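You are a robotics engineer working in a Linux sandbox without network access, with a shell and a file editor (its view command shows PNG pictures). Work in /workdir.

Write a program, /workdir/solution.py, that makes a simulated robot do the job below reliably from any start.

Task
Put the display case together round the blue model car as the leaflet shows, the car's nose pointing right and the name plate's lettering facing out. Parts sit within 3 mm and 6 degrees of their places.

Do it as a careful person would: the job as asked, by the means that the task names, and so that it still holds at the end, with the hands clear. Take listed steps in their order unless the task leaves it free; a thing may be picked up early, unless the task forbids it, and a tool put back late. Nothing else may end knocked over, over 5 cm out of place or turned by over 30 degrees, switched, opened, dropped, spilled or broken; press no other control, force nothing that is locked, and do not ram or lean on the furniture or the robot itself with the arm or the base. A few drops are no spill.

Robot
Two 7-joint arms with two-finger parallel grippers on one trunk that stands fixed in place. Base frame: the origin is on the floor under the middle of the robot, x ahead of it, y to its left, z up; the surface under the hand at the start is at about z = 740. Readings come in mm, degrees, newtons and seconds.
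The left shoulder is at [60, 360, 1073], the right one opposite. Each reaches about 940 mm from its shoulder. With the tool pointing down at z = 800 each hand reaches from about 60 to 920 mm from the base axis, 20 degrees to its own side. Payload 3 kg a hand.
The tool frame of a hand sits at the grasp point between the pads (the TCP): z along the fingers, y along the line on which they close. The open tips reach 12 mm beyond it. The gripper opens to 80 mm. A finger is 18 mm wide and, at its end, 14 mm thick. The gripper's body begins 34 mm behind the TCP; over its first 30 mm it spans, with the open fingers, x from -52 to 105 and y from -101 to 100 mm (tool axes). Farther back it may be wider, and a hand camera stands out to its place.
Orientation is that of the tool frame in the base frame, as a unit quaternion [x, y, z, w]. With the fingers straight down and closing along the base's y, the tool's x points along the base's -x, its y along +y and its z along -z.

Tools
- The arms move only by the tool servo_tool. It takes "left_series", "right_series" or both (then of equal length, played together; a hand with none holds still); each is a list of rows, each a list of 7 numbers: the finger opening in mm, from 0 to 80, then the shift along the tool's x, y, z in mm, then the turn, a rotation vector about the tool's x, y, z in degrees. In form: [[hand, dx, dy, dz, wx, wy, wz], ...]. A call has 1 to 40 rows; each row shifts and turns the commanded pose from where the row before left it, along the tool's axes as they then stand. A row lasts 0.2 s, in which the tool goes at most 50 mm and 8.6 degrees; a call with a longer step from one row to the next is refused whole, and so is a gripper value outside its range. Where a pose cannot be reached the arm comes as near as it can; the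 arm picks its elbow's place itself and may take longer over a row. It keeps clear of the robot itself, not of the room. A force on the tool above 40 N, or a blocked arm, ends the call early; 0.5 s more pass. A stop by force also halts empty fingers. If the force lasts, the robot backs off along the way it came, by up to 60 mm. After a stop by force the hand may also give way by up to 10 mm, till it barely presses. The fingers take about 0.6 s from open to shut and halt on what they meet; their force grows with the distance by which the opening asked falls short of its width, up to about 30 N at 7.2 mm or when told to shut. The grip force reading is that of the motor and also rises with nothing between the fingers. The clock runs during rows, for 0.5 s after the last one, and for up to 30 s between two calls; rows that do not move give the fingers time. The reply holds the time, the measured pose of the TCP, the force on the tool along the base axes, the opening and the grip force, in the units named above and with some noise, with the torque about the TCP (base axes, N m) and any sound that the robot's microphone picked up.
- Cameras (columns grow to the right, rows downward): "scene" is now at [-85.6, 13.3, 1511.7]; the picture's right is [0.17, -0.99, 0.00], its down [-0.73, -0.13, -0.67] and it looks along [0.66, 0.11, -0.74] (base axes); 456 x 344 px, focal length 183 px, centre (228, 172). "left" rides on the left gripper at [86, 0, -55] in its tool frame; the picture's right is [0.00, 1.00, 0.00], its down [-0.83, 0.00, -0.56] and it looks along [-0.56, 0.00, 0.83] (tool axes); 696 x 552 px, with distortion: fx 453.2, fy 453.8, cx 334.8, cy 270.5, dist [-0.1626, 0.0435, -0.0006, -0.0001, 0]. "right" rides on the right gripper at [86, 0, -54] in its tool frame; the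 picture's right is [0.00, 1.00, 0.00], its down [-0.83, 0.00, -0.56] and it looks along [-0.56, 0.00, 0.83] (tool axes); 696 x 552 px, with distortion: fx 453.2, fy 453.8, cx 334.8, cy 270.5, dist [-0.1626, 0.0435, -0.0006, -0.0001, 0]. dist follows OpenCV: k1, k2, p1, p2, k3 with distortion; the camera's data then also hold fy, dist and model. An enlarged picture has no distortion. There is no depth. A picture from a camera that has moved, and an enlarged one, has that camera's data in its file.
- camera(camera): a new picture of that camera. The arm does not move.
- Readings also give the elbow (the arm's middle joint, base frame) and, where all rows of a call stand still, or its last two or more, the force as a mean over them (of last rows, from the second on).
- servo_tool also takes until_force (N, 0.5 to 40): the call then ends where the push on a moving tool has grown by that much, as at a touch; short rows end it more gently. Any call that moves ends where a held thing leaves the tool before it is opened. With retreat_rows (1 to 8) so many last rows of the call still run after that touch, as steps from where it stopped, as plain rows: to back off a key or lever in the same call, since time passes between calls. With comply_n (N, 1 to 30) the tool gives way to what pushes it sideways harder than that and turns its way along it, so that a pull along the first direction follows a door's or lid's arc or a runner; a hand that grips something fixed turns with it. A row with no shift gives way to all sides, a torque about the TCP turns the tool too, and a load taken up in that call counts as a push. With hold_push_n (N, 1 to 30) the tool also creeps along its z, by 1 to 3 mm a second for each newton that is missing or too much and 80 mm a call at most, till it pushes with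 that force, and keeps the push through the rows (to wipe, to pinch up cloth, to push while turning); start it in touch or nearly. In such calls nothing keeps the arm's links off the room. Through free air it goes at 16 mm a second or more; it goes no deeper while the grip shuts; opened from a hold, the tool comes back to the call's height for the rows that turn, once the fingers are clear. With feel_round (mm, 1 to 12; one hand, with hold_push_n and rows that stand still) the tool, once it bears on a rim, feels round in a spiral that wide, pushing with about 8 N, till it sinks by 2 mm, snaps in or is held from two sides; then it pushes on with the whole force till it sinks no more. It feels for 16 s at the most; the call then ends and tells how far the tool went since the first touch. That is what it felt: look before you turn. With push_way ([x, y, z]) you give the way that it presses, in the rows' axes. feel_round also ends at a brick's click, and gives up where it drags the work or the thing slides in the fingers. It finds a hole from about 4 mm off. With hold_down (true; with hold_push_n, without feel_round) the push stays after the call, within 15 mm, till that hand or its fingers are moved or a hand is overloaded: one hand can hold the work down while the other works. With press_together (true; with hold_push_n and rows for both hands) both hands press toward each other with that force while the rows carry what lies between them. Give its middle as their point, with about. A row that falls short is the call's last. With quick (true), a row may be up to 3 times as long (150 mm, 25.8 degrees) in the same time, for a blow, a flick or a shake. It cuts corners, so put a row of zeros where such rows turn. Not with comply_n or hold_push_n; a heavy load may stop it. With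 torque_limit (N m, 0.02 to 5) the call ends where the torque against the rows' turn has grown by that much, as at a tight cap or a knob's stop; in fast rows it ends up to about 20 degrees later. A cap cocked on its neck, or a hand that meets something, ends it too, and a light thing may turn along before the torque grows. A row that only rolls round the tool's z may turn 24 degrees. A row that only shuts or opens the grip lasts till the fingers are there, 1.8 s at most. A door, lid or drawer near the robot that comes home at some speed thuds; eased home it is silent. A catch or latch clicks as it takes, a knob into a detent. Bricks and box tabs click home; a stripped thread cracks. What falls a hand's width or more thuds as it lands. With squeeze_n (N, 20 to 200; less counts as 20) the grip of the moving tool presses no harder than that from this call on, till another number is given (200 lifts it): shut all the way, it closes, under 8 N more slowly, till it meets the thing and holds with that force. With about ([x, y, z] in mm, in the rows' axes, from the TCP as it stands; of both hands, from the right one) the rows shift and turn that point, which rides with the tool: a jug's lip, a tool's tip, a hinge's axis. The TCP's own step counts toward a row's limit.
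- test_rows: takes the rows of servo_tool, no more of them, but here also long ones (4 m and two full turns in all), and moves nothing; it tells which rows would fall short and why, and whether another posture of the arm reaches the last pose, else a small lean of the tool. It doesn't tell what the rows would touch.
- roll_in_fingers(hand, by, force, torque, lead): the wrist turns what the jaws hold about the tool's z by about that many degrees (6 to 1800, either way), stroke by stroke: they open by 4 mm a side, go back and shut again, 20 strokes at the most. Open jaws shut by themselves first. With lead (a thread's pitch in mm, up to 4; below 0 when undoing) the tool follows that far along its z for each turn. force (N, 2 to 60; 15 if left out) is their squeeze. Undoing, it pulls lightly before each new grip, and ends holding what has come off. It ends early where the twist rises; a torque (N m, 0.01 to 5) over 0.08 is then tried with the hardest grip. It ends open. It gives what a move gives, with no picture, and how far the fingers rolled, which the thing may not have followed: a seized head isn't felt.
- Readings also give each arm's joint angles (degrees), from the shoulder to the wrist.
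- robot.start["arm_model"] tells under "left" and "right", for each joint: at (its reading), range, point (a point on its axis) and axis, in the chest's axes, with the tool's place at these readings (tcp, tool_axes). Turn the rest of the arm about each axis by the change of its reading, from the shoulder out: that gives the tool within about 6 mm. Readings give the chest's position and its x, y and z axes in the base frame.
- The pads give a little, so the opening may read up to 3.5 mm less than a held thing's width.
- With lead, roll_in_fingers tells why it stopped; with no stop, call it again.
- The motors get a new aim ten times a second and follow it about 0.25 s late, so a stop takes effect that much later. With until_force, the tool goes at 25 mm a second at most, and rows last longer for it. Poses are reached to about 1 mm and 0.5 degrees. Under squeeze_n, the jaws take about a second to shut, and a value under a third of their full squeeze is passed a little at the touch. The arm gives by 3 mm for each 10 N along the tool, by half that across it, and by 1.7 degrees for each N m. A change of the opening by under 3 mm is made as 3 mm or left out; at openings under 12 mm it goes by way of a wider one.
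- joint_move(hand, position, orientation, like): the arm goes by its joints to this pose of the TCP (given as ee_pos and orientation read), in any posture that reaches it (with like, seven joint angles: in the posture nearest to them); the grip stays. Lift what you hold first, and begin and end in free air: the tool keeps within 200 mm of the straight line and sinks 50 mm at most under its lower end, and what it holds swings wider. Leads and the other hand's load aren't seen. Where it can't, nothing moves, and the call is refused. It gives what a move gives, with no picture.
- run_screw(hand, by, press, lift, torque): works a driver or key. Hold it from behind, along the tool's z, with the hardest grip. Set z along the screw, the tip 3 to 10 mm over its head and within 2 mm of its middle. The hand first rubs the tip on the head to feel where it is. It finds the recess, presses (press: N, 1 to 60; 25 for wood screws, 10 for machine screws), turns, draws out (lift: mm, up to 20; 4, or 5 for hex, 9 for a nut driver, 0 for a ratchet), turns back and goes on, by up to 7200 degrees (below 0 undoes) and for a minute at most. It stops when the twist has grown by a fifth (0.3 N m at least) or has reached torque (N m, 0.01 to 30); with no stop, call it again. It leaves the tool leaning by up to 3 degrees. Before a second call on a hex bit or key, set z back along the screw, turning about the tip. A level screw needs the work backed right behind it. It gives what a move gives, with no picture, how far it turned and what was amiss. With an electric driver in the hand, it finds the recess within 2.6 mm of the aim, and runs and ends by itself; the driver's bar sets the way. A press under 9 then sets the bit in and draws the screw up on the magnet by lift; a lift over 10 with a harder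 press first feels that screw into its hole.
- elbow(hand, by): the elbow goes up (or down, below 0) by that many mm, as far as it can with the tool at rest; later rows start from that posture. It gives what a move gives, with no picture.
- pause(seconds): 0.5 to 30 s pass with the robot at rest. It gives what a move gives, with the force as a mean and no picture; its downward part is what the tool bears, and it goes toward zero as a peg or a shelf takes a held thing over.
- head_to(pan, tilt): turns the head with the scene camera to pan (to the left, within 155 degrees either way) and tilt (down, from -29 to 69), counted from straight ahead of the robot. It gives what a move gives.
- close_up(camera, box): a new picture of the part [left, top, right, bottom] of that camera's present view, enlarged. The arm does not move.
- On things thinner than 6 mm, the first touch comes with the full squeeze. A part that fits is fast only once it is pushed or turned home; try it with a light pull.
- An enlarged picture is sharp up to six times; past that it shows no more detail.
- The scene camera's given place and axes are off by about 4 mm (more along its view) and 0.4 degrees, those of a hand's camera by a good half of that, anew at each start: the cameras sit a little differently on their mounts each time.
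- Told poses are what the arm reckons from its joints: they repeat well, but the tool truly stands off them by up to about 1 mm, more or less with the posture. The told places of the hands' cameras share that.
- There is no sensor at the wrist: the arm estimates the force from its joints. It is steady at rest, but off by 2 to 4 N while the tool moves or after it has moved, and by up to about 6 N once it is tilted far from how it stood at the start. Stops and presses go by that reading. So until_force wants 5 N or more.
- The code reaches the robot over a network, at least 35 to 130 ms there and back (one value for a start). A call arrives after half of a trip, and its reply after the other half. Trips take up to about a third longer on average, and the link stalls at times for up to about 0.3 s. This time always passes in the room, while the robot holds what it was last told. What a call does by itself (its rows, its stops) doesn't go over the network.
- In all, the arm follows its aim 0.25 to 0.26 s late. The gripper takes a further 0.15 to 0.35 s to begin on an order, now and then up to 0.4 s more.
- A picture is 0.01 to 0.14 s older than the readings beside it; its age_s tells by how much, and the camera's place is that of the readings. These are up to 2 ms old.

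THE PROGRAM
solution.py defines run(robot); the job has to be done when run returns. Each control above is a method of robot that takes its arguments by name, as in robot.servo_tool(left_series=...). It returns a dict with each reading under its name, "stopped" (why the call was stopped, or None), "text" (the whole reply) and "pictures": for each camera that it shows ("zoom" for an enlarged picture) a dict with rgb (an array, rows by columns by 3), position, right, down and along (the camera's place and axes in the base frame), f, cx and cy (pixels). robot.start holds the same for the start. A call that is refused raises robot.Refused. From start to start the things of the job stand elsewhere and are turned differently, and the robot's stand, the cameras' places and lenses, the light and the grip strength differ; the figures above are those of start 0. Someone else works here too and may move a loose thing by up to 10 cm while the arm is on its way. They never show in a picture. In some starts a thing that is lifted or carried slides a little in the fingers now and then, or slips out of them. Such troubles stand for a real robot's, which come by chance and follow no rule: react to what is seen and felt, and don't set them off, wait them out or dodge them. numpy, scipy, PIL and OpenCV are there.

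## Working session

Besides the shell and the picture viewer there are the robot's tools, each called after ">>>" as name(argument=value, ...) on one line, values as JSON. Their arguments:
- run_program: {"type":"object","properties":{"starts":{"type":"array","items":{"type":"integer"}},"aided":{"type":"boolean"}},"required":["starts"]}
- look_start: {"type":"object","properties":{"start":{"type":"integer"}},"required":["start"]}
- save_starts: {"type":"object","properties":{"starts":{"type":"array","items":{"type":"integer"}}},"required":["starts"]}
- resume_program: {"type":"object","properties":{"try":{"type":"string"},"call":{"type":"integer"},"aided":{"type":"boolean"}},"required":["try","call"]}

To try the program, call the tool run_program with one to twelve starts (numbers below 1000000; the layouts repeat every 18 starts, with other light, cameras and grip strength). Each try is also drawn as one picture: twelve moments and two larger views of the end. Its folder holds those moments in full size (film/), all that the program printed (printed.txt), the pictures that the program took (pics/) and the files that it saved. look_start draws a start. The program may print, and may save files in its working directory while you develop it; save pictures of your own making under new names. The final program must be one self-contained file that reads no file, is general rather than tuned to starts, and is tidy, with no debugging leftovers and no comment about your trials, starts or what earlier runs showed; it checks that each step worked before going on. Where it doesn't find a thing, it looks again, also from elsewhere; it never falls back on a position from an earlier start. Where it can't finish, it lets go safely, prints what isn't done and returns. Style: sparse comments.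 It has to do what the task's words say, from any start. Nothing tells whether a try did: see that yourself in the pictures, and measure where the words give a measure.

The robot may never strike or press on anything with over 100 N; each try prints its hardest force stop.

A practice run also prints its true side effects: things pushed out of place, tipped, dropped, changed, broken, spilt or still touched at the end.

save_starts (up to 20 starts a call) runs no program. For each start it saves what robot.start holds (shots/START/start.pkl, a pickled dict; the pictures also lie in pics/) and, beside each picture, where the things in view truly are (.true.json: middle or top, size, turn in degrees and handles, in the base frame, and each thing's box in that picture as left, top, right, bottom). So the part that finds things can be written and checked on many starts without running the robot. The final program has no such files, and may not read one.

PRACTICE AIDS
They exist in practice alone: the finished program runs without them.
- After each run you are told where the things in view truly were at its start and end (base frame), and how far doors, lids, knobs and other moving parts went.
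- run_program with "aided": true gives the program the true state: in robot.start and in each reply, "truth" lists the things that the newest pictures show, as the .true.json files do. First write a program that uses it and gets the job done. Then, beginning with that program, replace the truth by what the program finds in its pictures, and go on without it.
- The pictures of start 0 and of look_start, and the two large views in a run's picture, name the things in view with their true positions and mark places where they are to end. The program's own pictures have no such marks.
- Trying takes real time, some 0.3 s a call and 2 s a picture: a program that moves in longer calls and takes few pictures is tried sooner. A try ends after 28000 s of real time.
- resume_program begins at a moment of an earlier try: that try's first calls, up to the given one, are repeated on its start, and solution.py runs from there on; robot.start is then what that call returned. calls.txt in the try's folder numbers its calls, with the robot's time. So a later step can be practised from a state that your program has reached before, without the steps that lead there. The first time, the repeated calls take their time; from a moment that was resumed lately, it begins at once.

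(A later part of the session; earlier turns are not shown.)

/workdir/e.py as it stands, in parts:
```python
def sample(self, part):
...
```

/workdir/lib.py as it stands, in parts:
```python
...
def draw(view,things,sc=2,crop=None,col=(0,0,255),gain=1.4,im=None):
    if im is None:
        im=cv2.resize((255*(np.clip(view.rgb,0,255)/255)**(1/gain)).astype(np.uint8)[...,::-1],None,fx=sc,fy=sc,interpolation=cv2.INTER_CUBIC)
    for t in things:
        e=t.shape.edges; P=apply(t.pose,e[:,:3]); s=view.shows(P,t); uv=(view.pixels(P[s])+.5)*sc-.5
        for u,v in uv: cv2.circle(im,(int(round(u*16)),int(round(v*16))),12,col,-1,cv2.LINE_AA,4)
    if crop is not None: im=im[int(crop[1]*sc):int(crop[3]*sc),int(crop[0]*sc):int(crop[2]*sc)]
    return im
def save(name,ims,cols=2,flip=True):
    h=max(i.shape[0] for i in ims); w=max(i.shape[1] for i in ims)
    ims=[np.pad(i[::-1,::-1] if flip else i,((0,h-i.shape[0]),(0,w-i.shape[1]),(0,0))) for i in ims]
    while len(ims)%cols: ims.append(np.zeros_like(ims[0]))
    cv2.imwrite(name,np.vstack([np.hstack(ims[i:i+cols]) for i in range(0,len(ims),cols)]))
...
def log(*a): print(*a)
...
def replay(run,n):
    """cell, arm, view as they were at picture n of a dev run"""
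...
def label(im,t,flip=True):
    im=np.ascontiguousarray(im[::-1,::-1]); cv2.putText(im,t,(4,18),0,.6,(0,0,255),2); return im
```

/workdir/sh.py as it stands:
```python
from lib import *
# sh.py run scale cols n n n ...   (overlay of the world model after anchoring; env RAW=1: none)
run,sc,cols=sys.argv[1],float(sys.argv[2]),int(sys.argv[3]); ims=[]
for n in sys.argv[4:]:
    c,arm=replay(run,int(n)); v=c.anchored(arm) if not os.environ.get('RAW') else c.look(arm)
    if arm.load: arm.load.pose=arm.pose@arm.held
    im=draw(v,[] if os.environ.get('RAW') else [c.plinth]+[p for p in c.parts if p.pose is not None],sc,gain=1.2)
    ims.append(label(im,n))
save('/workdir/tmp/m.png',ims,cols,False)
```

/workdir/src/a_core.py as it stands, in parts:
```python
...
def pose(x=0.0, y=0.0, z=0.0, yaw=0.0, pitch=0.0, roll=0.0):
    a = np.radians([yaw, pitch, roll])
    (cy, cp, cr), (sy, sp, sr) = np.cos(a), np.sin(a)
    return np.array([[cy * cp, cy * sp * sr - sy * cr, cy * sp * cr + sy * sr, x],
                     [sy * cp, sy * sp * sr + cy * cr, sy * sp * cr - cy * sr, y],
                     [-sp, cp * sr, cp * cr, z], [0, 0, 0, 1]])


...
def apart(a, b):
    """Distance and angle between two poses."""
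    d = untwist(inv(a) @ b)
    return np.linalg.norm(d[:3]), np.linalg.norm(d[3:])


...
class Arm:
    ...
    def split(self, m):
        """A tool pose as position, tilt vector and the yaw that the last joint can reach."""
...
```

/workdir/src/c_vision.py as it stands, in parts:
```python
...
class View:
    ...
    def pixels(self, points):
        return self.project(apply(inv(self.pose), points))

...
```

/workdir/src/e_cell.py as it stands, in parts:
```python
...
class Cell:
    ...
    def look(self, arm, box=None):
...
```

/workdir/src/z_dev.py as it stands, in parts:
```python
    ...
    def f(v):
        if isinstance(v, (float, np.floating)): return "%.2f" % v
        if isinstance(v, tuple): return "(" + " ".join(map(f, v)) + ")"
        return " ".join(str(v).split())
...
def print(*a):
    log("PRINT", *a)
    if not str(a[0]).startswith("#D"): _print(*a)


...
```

View /workdir/tmp/m.png

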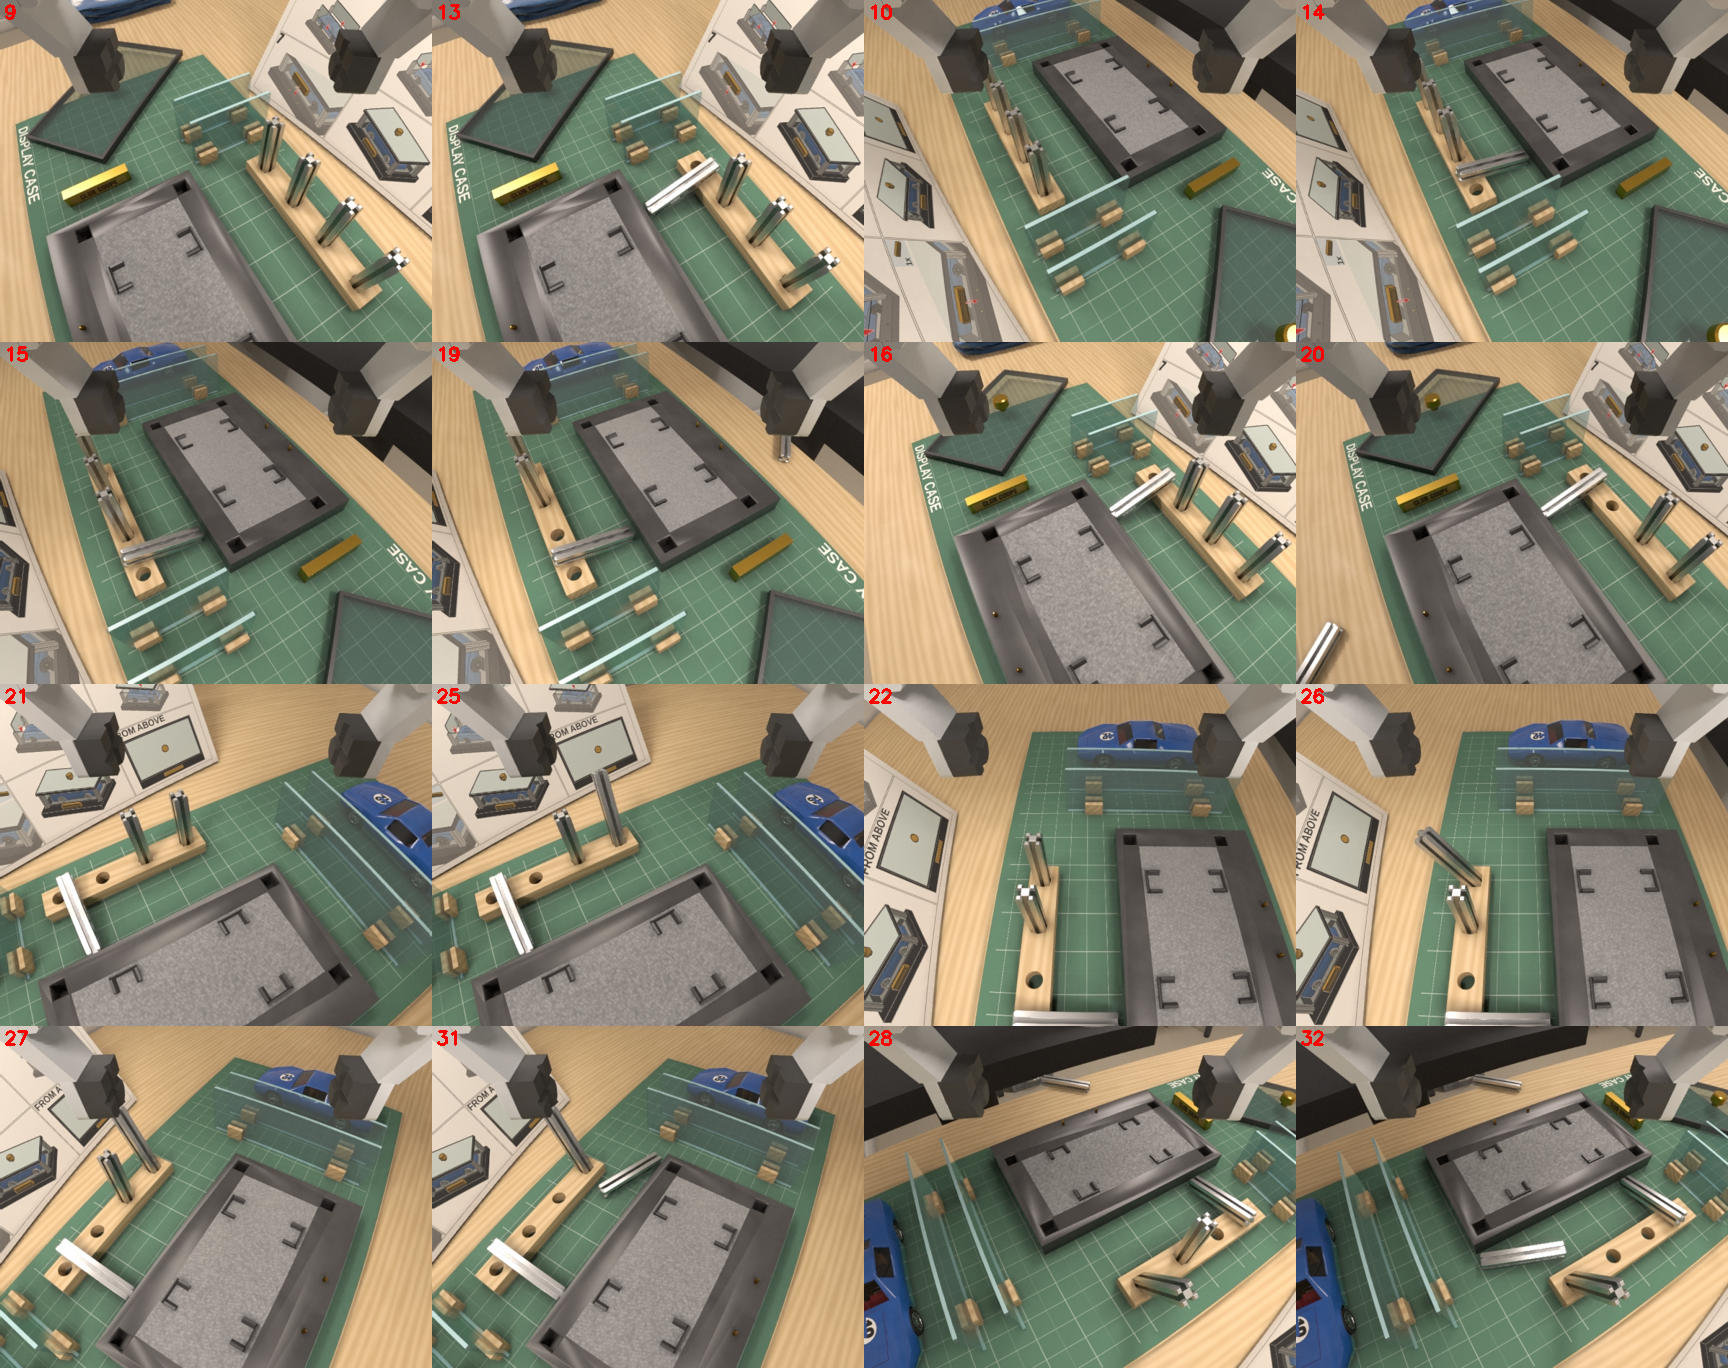

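```bash
cd /workdir; grep -H "left the tool" runs/0[12]*/log.txt runs/03*/log.txt runs/0[01]*/printed.txt 2>/dev/null | cut -c1-60,130-230 | head -30; echo; grep -H SLID runs/0[23]*/log.txt | cut -c1-170; ls runs | sed 's/_.*//' | uniq -c | tr '\n' ' '; RAW=1 python3 sh.py 032_start3 0.62 4 51 55 52 56 57 61 58 62 63 67 64 68 69 73 70 74
```

```text
runs/029_start4/log.txt: 356 #58 !! servo_tool left stopped e is now the measured one [] [751.7 149.5 947.6] [22.9 33.9 -6.6 90.8 1.2 47.5 17. ]
runs/031_start4/log.txt: 108 #19 !! servo_tool left stopped e is now the measured one [] [765.61 6.23 851.08] [22.5 55.8 1.3 67.9 25.3 50.1 98.1]
runs/031_start6/log.txt: 315 #60 !! servo_tool left stopped e is now the measured one ['heard: thud'] [556.3 146.5 947.3] [ -1.7 9. 25.3 128.1 -6.1 43.7 27.8]
runs/031_start7/log.txt: 217 #34 !! servo_tool right stoppedpose is now the measured one ['heard: thud'] [ 458.1 -364.6 872.3] [ 3.4 -2. -4.1 156.9 -0.2 24.7 86.
runs/032_start6/log.txt:  56 #12 !! servo_tool left stopped e is now the measured one [] [664.73 105.3 850.79] [ 15.4 35.1 8.1 102.8 -7.2 42.3 -62.6]
runs/032_start6/log.txt: 259 #53 !! servo_tool left stopped e is now the measured one ['heard: thud'] [654.1 -0.5 953. ] [ 23.3 29.4 9.9 97.2 -12.2 47.6 39.1]
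runs/010_start4/printed.txt:!! 90.8 stopped in row 15 (righteasured one []

runs/021_start14/log.txt:  81 #15 inspect corner post 109 [0.46] [ 0.44 0.09 0.86 0.06 0.56 -0.02] SLID 0.17 [0.18 1.84 0.39]
runs/021_start14/log.txt: 209 #36 inspect car 214 [0.51] [ 0.07 -1.23 -0.01 0.11 -0.08 -0.06] SLID 0.08 [ 0.91 -0.18 -0.25]
runs/021_start14/log.txt: 210 #37 inspect car 213 [0.5] [-0. -1.31 0.37 0.19 -0.09 -0.07] SLID 0.08 [ 0.81 0.21 -0.26]
runs/021_start14/log.txt: 211 #38 inspect car 214 [0.51] [-0.2 -1.31 0.45 0.17 -0.11 -0.03] SLID 0.08 [ 0.6 0.3 -0.28]
runs/021_start14/log.txt: 212 #39 inspect car 214 [0.51] [-0.19 -1.31 0.36 0.16 -0.1 -0.03] SLID 0.08 [ 0.6 0.21 -0.27]
runs/021_start14/log.txt: 462 #74 inspect name plate 148 [0.75 0.07] [-0.08 0.22 0.74 0.1 0.18 -0.18] SLID 0.05 [-0.42 1.01 2. ]
runs/021_start16/log.txt: 393 #58 inspect name plate 143 [0.45 0.02] [ 2.09 0.32 1.05 -0.44 0.56 -0.45] SLID 0.08 [10.33 -5.43 7.93]
runs/021_start4/log.txt: 280 #44 inspect long pane 138 [0.72 0.49] [ 1.01 -0.47 0.31 -0.09 -0.23 0.04] SLID 0.11 [-10.61 2.11 -0.42]
runs/021_start4/log.txt: 295 #48 inspect long pane 157 [0.45 0.19] [ 0.64 -0.44 0.42 -0.03 1.04 0.17] SLID 0.11 [-10.63 6.26 0.08]
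runs/021_start4/log.txt: 296 #50 inspect long pane 188 [0.45 0.29] [ 0.05 0.2 0.77 -0. 1.51 -0.03] SLID 0.02 [-12.17 5.44 0.09]
runs/021_start4/log.txt: 298 #52 inspect long pane 198 [0.35 0.27] [0.04 0.2 0.53 0.26 0.81 0.18] SLID 0.05 [-12.55 4.85 -0.59]
runs/021_start4/log.txt: 299 #54 inspect long pane 206 [0.36 0.28] [0.1 0.34 0.75 0.14 1.3 0.3 ] SLID 0.04 [-8.05 5.18 -0.21]
runs/021_start4/log.txt: 315 #56 inspect long pane 213 [0.4 0.24] [0.47 0.05 0.42 0.16 1.42 0.04] SLID 0.07 [-10.74 6.56 -0.72]
runs/021_start4/log.txt: 316 #58 inspect long pane 220 [0.42 0.23] [ 0.26 0.19 0.51 -0.01 0.77 -0.06] SLID 0.08 [-11.39 5.97 -0.96]
runs/021_start4/log.txt: 318 #60 inspect long pane 198 [0.44 0.21] [-0.21 -0.37 0.04 0.06 0.69 -0.09] SLID 0.01 [-11.52 4.61 -0.66]
runs/021_start4/log.txt: 320 #62 inspect long pane 225 [0.44 0.21] [ 0.32 0.35 0.75 -0.04 0.23 -0.1 ] SLID 0.06 [-11.91 5.03 -1.14]
runs/021_start4/log.txt: 330 #64 inspect long pane 227 [0.43 0.32] [-0.45 -0.06 0.35 0.02 -0.52 0.04] SLID 0.05 [ 0.2 8.02 -0.9 ]
runs/021_start4/log.txt: 332 #66 inspect long pane 230 [0.44 0.32] [-0.9 0.13 -0.26 -0.04 -0.35 0.01] SLID 0.06 [-0.7 6.58 -0.51]
runs/021_start4/log.txt: 333 #68 inspect long pane 234 [0.47 0.31] [-0.94 -0.01 -0.14 0.02 -0.23 -0.03] SLID 0.07 [-1.06 6.57 -0.29]
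runs/021_start4/log.txt: 335 #70 inspect long pane 237 [0.49 0.27] [-0.75 -0.13 0.95 0.02 -0.27 -0.01] SLID 0.09 [-1.18 7.34 -0.19]
runs/021_start4/log.txt: 355 #72 inspect long pane 218 [0.49 0.32] [-0.05 -0.03 0.03 -0.06 -0.3 -0.03] SLID 0.02 [-2.55 6.38 -0.25]
runs/021_start4/log.txt: 356 #74 inspect long pane 222 [0.44 0.31] [-0.98 -0.14 -0.31 -0.01 -0.26 -0.05] SLID 0.04 [-1.97 5.23 0.06]
runs/021_start4/log.txt: 358 #76 inspect long pane 226 [0.46 0.3 ] [-0.56 -0.09 0.34 -0.14 -0.54 -0.1 ] SLID 0.05 [-0.82 7.1 -0.61]
runs/021_start4/log.txt: 359 #78 inspect long pane 224 [0.42 0.27] [ 0.86 -0.18 -0.44 -0.04 0.42 0.04] SLID 0.09 [-1.59 6.98 0.08]
runs/021_start4/log.txt: 378 #80 inspect long pane 222 [0.41 0.3 ] [ 0.5 -0.09 0.27 -0.01 -0.24 0.02] SLID 0.07 [ 1.11 7.82 -0.49]
runs/021_start4/log.txt: 379 #82 inspect long pane 224 [0.44 0.31] [-0.63 0.16 0.17 -0.3 -0.51 -0.07] SLID 0.05 [-0.67 7.24 -0.55]
runs/021_start4/log.txt: 381 #84 inspect long pane 222 [0.38 0.31] [-0.41 -0.21 -0. 0.14 -0.25 0.02] SLID 0.07 [-0.81 6.72 -0.25]
runs/021_start4/log.txt: 382 #86 inspect long pane 222 [0.35 0.33] [-0.66 -0.13 0.26 0.01 0.15 -0. ] SLID 0.06 [-3.38 6.78 0.17]
runs/021_start7/log.txt: 202 #31 inspect car 175 [0.34] [ 0.21 -0.54 0.86 1.19 -1.12 0.67] SLID 0.08 [ 0.83 0.96 -1.29]
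runs/021_start7/log.txt: 204 #32 inspect car 175 [0.3] [-0.19 -0.81 1.25 0.96 -0.88 1.37] SLID 0.12 [ 0.51 1.11 -1.41]
runs/021_start7/log.txt: 205 #33 inspect car 175 [0.29] [-0.02 -0.91 1.17 0.69 -0.79 1.48] SLID 0.11 [ 0.64 1. -1.27]
runs/021_start7/log.txt: 206 #34 inspect car 175 [0.32] [-0.05 -0.17 1.96 0.42 0.29 -0.28] SLID 0.09 [ 0.55 1. -1.32]
runs/021_start7/log.txt: 273 #44 inspect long pane 140 [0.42 0.29] [-0.45 -0.1 -0.69 0.11 -0.23 -0.2 ] SLID 0.14 [-0.96 16.34 0.07]
runs/021_start7/log.txt: 313 #51 inspect long pane 140 [0.5 0.36] [-0.8 -0.63 -0.48 0.07 -0.8 -0.29] SLID 0.07 [-2.86 -2.66 0.48]
runs/026_start9/log.txt: 329 #54 inspect corner post 106 [0.31] [-1.81 1.74 5.43 -0.74 -1.36 0.64] [0. 0. 0.] SLID
runs/026_start9/log.txt: 335 #56 inspect corner post 166 [0.15 0.64] [-0.56 -0.42 -5.15 1.33 -4.19 -0.19] [-0.15 -1.3 0.17] SLID
runs/029_start1/log.txt: 139 #25 inspect corner post 112 [0.73] [-0.03 0.21 14.63 0.07 0.41 -0.04] [0. 0. 0.] SLID
runs/029_start1/log.txt: 143 #27 inspect corner post 236 [0.71 0.52] [ 0.25 0.52 14.71 0.12 1.13 0.06] [-0.05 0. 0.13] SLID
runs/029_start1/log.txt: 207 #39 inspect car 297 [0.76 0.61] [-0.99 0.09 0.45 0.02 -3.05 0.14] [-0.51 -0.75 0.86] SLID
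runs/029_start16/log.txt:  73 #11 inspect name plate 98 [0.9] [ 3.36 0.62 0.77 -0.31 0.02 -0.53] [0. 0. 0.] SLID
runs/029_start16/log.txt:  76 #12 inspect name plate 99 [0.9] [ 2.62 0.93 1.75 -0.55 -0.05 -0.69] [0. 0. 0.] SLID
runs/029_start4/log.txt: 383 #64 inspect short pane 158 [0.8 0.53] [-0.66 -0.06 1.67 -0.11 6.2 -0.18] [0.26 0.44 1.19] SLID
runs/029_start7/log.txt: 346 #53 inspect long pane 108 [0.67 0.5 ] [ -1.06 -0.03 -0.08 -0.08 -14.06 0.02] [0.02 0.33 0.22] SLID
runs/029_start9/log.txt: 218 #36 inspect car 307 [0.81 0.67] [ 2.36 0.55 2.89 0.24 -0.02 -0.6 ] [ 0.28 0.72 -0.01] SLID
runs/029_start9/log.txt: 254 #43 inspect long pane 87 [0.77 0.77] [-0.07 1.08 6.06 -0.03 -0.31 0.06] [-0.12 0.01 -0.18] SLID
runs/029_start9/log.txt: 256 #45 inspect long pane 85 [0.82 0.77] [ 0.51 -0.44 -5.01 0.15 -0.13 -0.12] [ 0.17 -0.17 0.37] SLID
runs/029_start9/log.txt: 318 #54 inspect long pane 109 [0.74 0.67] [ 0.73 0.25 -1.21 0.08 19.39 -0.03] [ 0.09 -0.08 0.36] SLID
runs/031_start5/log.txt: 332 #62 inspect long pane 208 [0.69 0.66 0.35 0.75] [ 0.21 -0.05 -0.61 0.11 12.39 0.08] [-0.01 -0.13 0.47] SLID
runs/031_start6/log.txt: 285 #53 inspect short pane 218 [0.63 0.59 0.75 0.76] [-0.6 0.03 17.82 -0.17 0.26 0.04] [-0.26 0.48 0.18] SLID
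runs/032_start9/log.txt: 228 #42 inspect car 295 [0.8 0.67] [ 2.99 0.24 0.21 0.23 -0.15 -0.34] [ 0.25 0.65 -0.16] SLID
      1 002       1 003       1 004       1 005       1 006       1 007       1 008       1 009       4 010       5 011       1 012       1 013       1 014       1 015       1 016       1 017       1 018       6 019       1 020       6 021       3 022       1 023       1 024       1 025       6 026       1 027       1 028       6 029       1 030       6 031       6 032 
```

View /workdir/tmp/m.png

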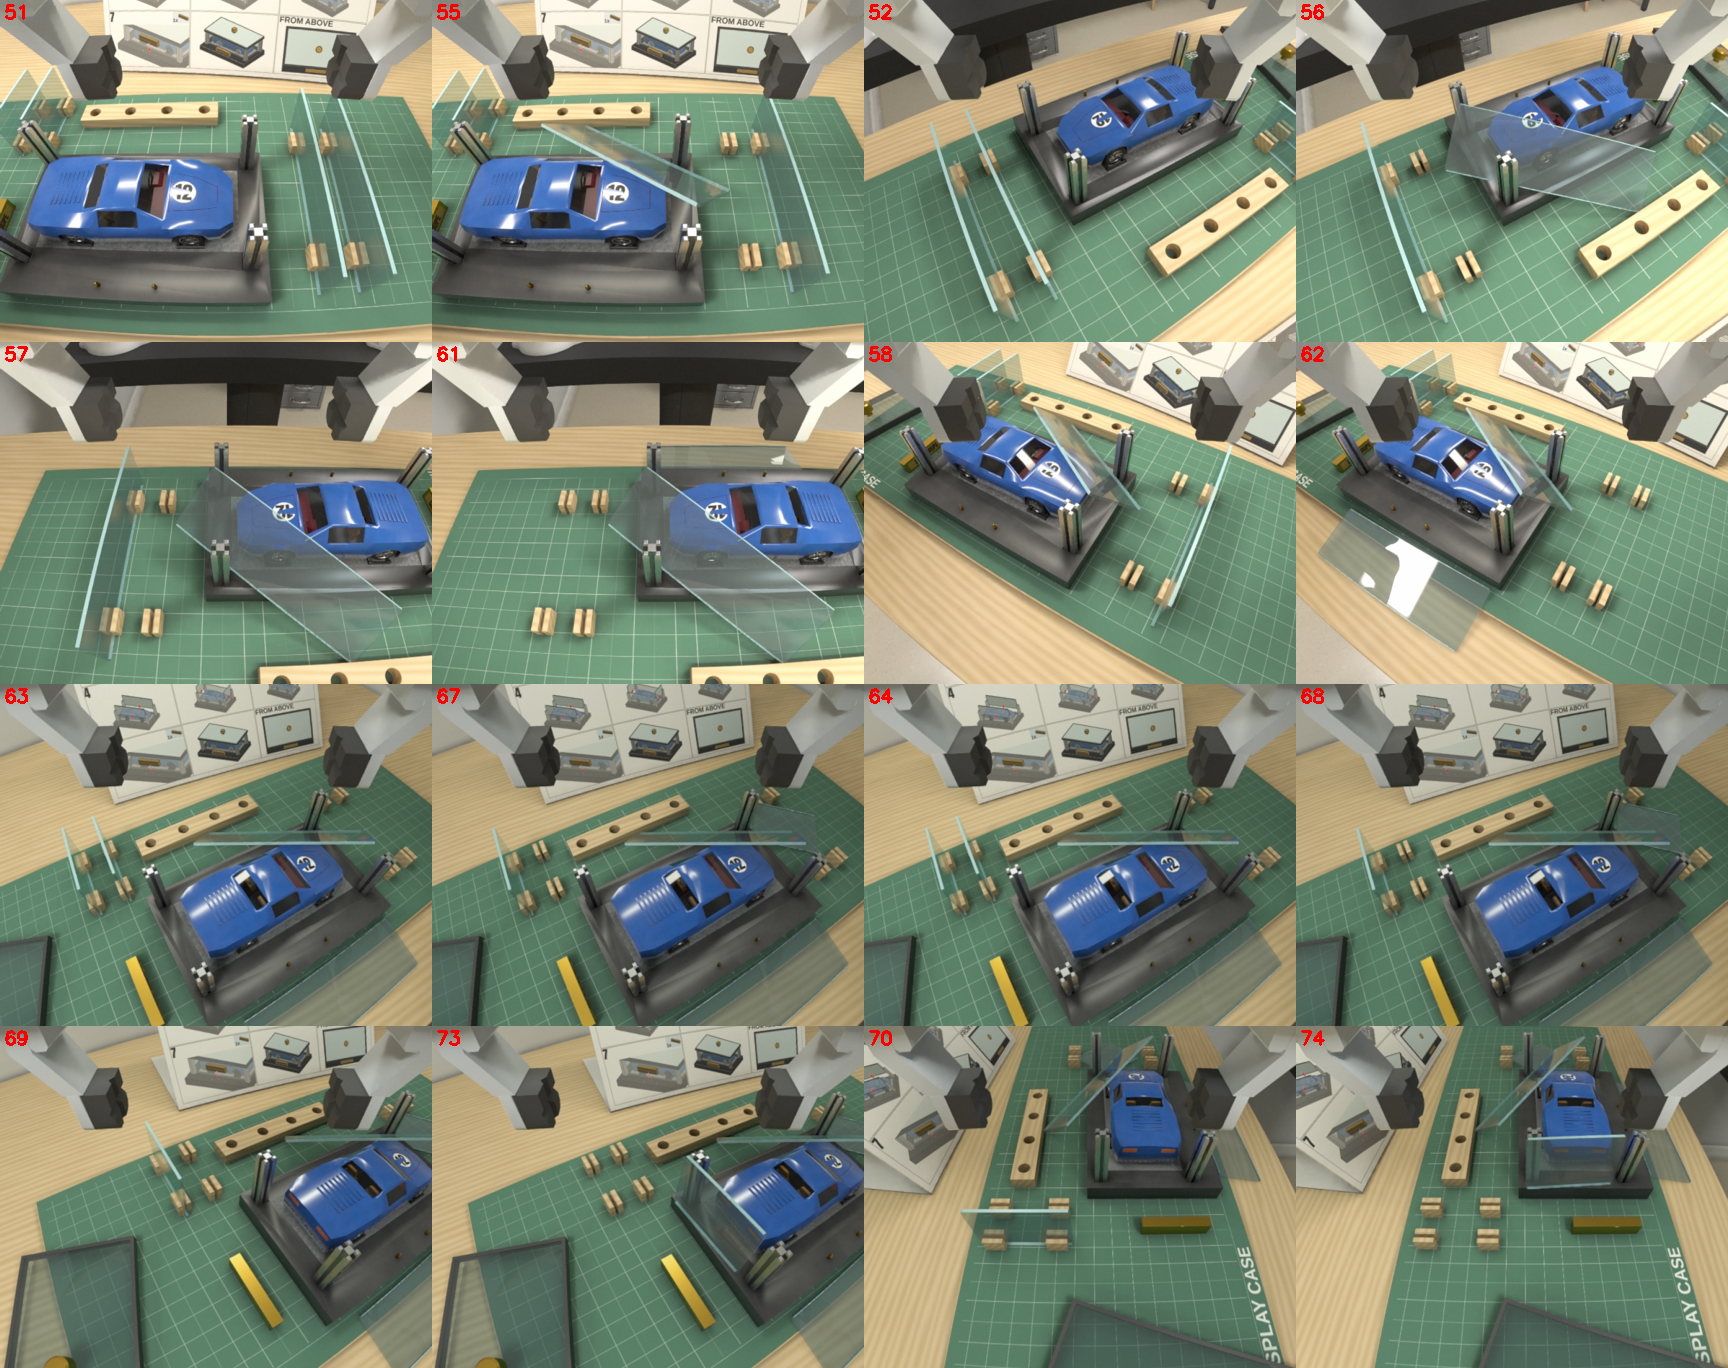

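```bash
cd /workdir; cat > tmp/q.py <<'E'
import sys; sys.path.insert(0,'/workdir')
from lib import *
c,a=replay('032_start9',50)
for t in c.d['truth']:
    if 'long' in t['name']: print(t)
c,a=replay('032_start0',25)
for t in c.d['truth']:
    if 'post' in t['name'] or 'leaf' in t['name']: print(t)
ims=[]
for run,ns in (('032_start9',(50,51,56,57)),('032_start2',(19,31,37,43)),('032_start7',(19,31,49,50)),('032_start6',(54,55,56,57))):
    for n in ns:
        c,arm=replay(run,n); ims.append(label(draw(c.look(arm),[],0.62,gain=1.2),run[-1]+':'+str(n)))
save('/workdir/tmp/m.png',ims,4,False)
E
python3 tmp/q.py
```

```text
{'name': 'long clear pane', 'centre': [490.0, -143.0, 771.0], 'size': [213.0, 3.0, 68.0], 'yaw': 2.0, 'tilt': 94, 'foot_top_z': [767.0, 775.0]}
{'name': 'long clear pane', 'centre': [490.0, -201.0, 784.0], 'size': [213.0, 3.0, 68.0], 'yaw': 0.0, 'tilt': 3, 'foot_top_z': [750.0, 818.0]}
{'name': 'slotted corner post', 'centre': [635.0, 189.0, 769.0], 'size': [14.0, 14.0, 87.0], 'yaw': 91.0, 'tilt': 73, 'foot_top_z': [749.0, 788.0]}
{'name': 'slotted corner post', 'centre': [316.0, 154.0, 747.0], 'size': [14.0, 14.0, 87.0], 'yaw': 132.0, 'tilt': 90, 'foot_top_z': [740.0, 754.0]}
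{'name': 'slotted corner post', 'centre': [665.0, 105.0, 793.0], 'size': [14.0, 14.0, 87.0], 'yaw': -90.0, 'tilt': 0, 'foot_top_z': [750.0, 837.0]}
{'name': 'slotted corner post', 'centre': [682.0, 54.0, 801.0], 'size': [14.0, 14.0, 87.0], 'yaw': -91.0, 'tilt': 26, 'foot_top_z': [759.0, 843.0]}
{'name': 'display case leaflet', 'centre': [864.0, 160.0, 873.0], 'size': [420.0, 193.0, 265.0], 'yaw': -81.0, 'tilt': 0, 'foot_top_z': [740.0, 1005.0]}
```

View /workdir/tmp/m.png

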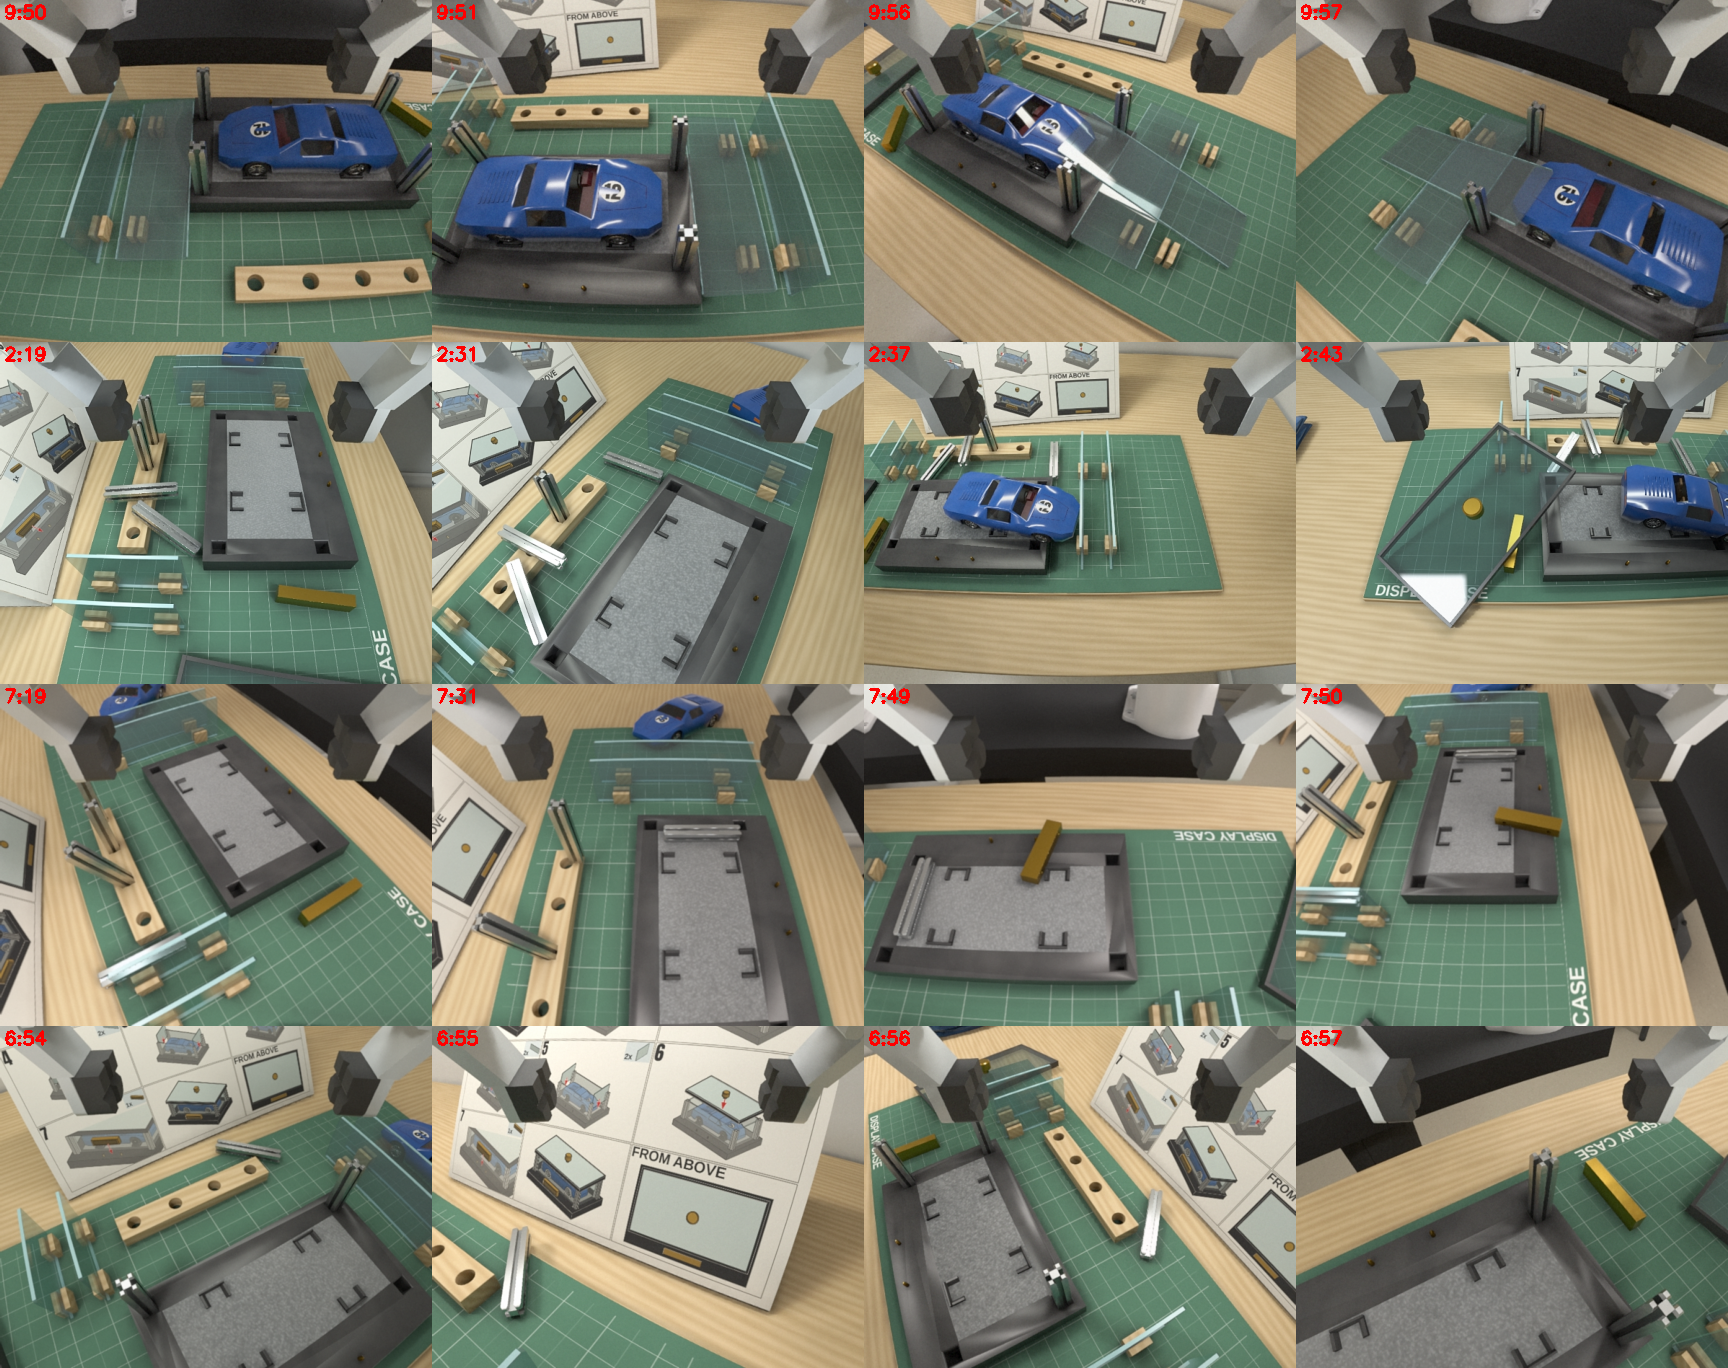

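```bash
cd /workdir; cat > drops.py <<'E'
from lib import *
import io,contextlib
def quiet(f,*a):
    with contextlib.redirect_stdout(io.StringIO()): return f(*a)
def cases(runs):
    for d in sorted(sum([glob.glob(f'/workdir/runs/{r}*') for r in runs],[])):
        for l in open(d+'/log.txt'):
            w=l.split()
            if 'DROP' in w: yield d.split('/')[-1],*map(int,w[3:])
def true_of(run,part,n0,n1):
    """true entries of that kind that changed between two pictures"""
    key={'corner post':'post','car':'car','long pane':'long','short pane':'short','lid':'lid','name plate':'plate'}[part.name]
    a=[t for n in n0 for t in replay(run,n)[0].d['truth'] if key in t['name']]
    b=[t for n in n1 for t in replay(run,n)[0].d['truth'] if key in t['name']]
    if not b: return None
    return max(b,key=lambda t:min([np.linalg.norm(np.subtract(t['centre'],s['centre']))+abs(t['tilt']-s['tilt'])/3 for s in a],default=99))
E
cat > t30.py <<'E'
from drops import *
ims=[]
for run,k,r1,r2,a1,a2 in cases(['032_start0','032_start3']):
    if k in(9,10,2): continue
    for r,a in((r1,a1),(r2,a2)):
        c,arm=replay(run,r); b=c.look(arm); c,arm=replay(run,a); v=c.look(arm)
        b.pose=b.told@arm.mount; v.pose=v.told@arm.mount
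        w,h=v.size
        g=np.stack(np.meshgrid(np.arange(3.5,w,8),np.arange(3.5,h,8)),-1)
        rays=v.rays(g.reshape(-1,2)); P=v.pose[:3,3]+rays*np.clip((c.kit[2,3]-10-v.pose[2,3])/np.minimum(rays[:,2:],-.3),0,900)
        flow=cv2.resize((b.pixels(P).reshape(g.shape)-g).astype(np.float32),(w,h))
        old=b.sample(np.stack(np.meshgrid(np.arange(w),np.arange(h)),-1)+flow)
        ratio=np.log((v.rgb+12)/(old+12)); m=np.median(ratio.reshape(-1,3),0); ratio-=m
        print(run,k,r,a,np.round(apart(b.pose,v.pose),2),np.abs(flow).max(),m,np.median(abs(ratio)))
        im=np.clip(128+400*ratio,0,255).astype(np.uint8)[...,::-1]
        ims.append(label(cv2.resize(im,None,fx=.62,fy=.62,interpolation=cv2.INTER_AREA),str(a)))
save('tmp/m.png',ims,4,False)
E
python3 t30.py
```

```text
032_start0 0 9 13 [1.01 0.45] 4.0441537 [0.01 0.01 0.01] 0.009468188
032_start0 0 10 14 [0.51 0.22] 2.875034 [-0. -0. -0.] 0.010043641
032_start0 1 15 19 [0.9  0.39] 3.5532625 [0.06 0.06 0.06] 0.011323139
032_start0 1 16 20 [0.96 0.35] 3.937984 [-0.12 -0.12 -0.12] 0.009737413
032_start0 3 27 31 [0.82 0.47] 5.274558 [-0.04 -0.04 -0.04] 0.009273158
032_start0 3 28 32 [1.69 0.21] 2.7005565 [-0.01 -0.01 -0.01] 0.019413905
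032_start3 5 51 55 [1.84 0.32] 2.9407902 [-0.02 -0.02 -0.02] 0.013195834
032_start3 5 52 56 [1.73 0.43] 5.475227 [0.09 0.09 0.09] 0.013639778
032_start3 6 57 61 [1.03 0.24] 2.1645908 [0.06 0.06 0.06] 0.010778092
032_start3 6 58 62 [0.65 0.25] 2.7548997 [0.02 0.02 0.02] 0.014171877
032_start3 7 63 67 [1.2  0.18] 2.5734282 [-0.08 -0.08 -0.08] 0.008683603
032_start3 7 64 68 [1.07 0.16] 2.1418974 [-0.05 -0.05 -0.05] 0.00866721
032_start3 8 69 73 [1.19 0.42] 3.722239 [-0.02 -0.02 -0.02] 0.010436783
032_start3 8 70 74 [1.81 0.57] 4.442657 [0.04 0.04 0.04] 0.010557719
```

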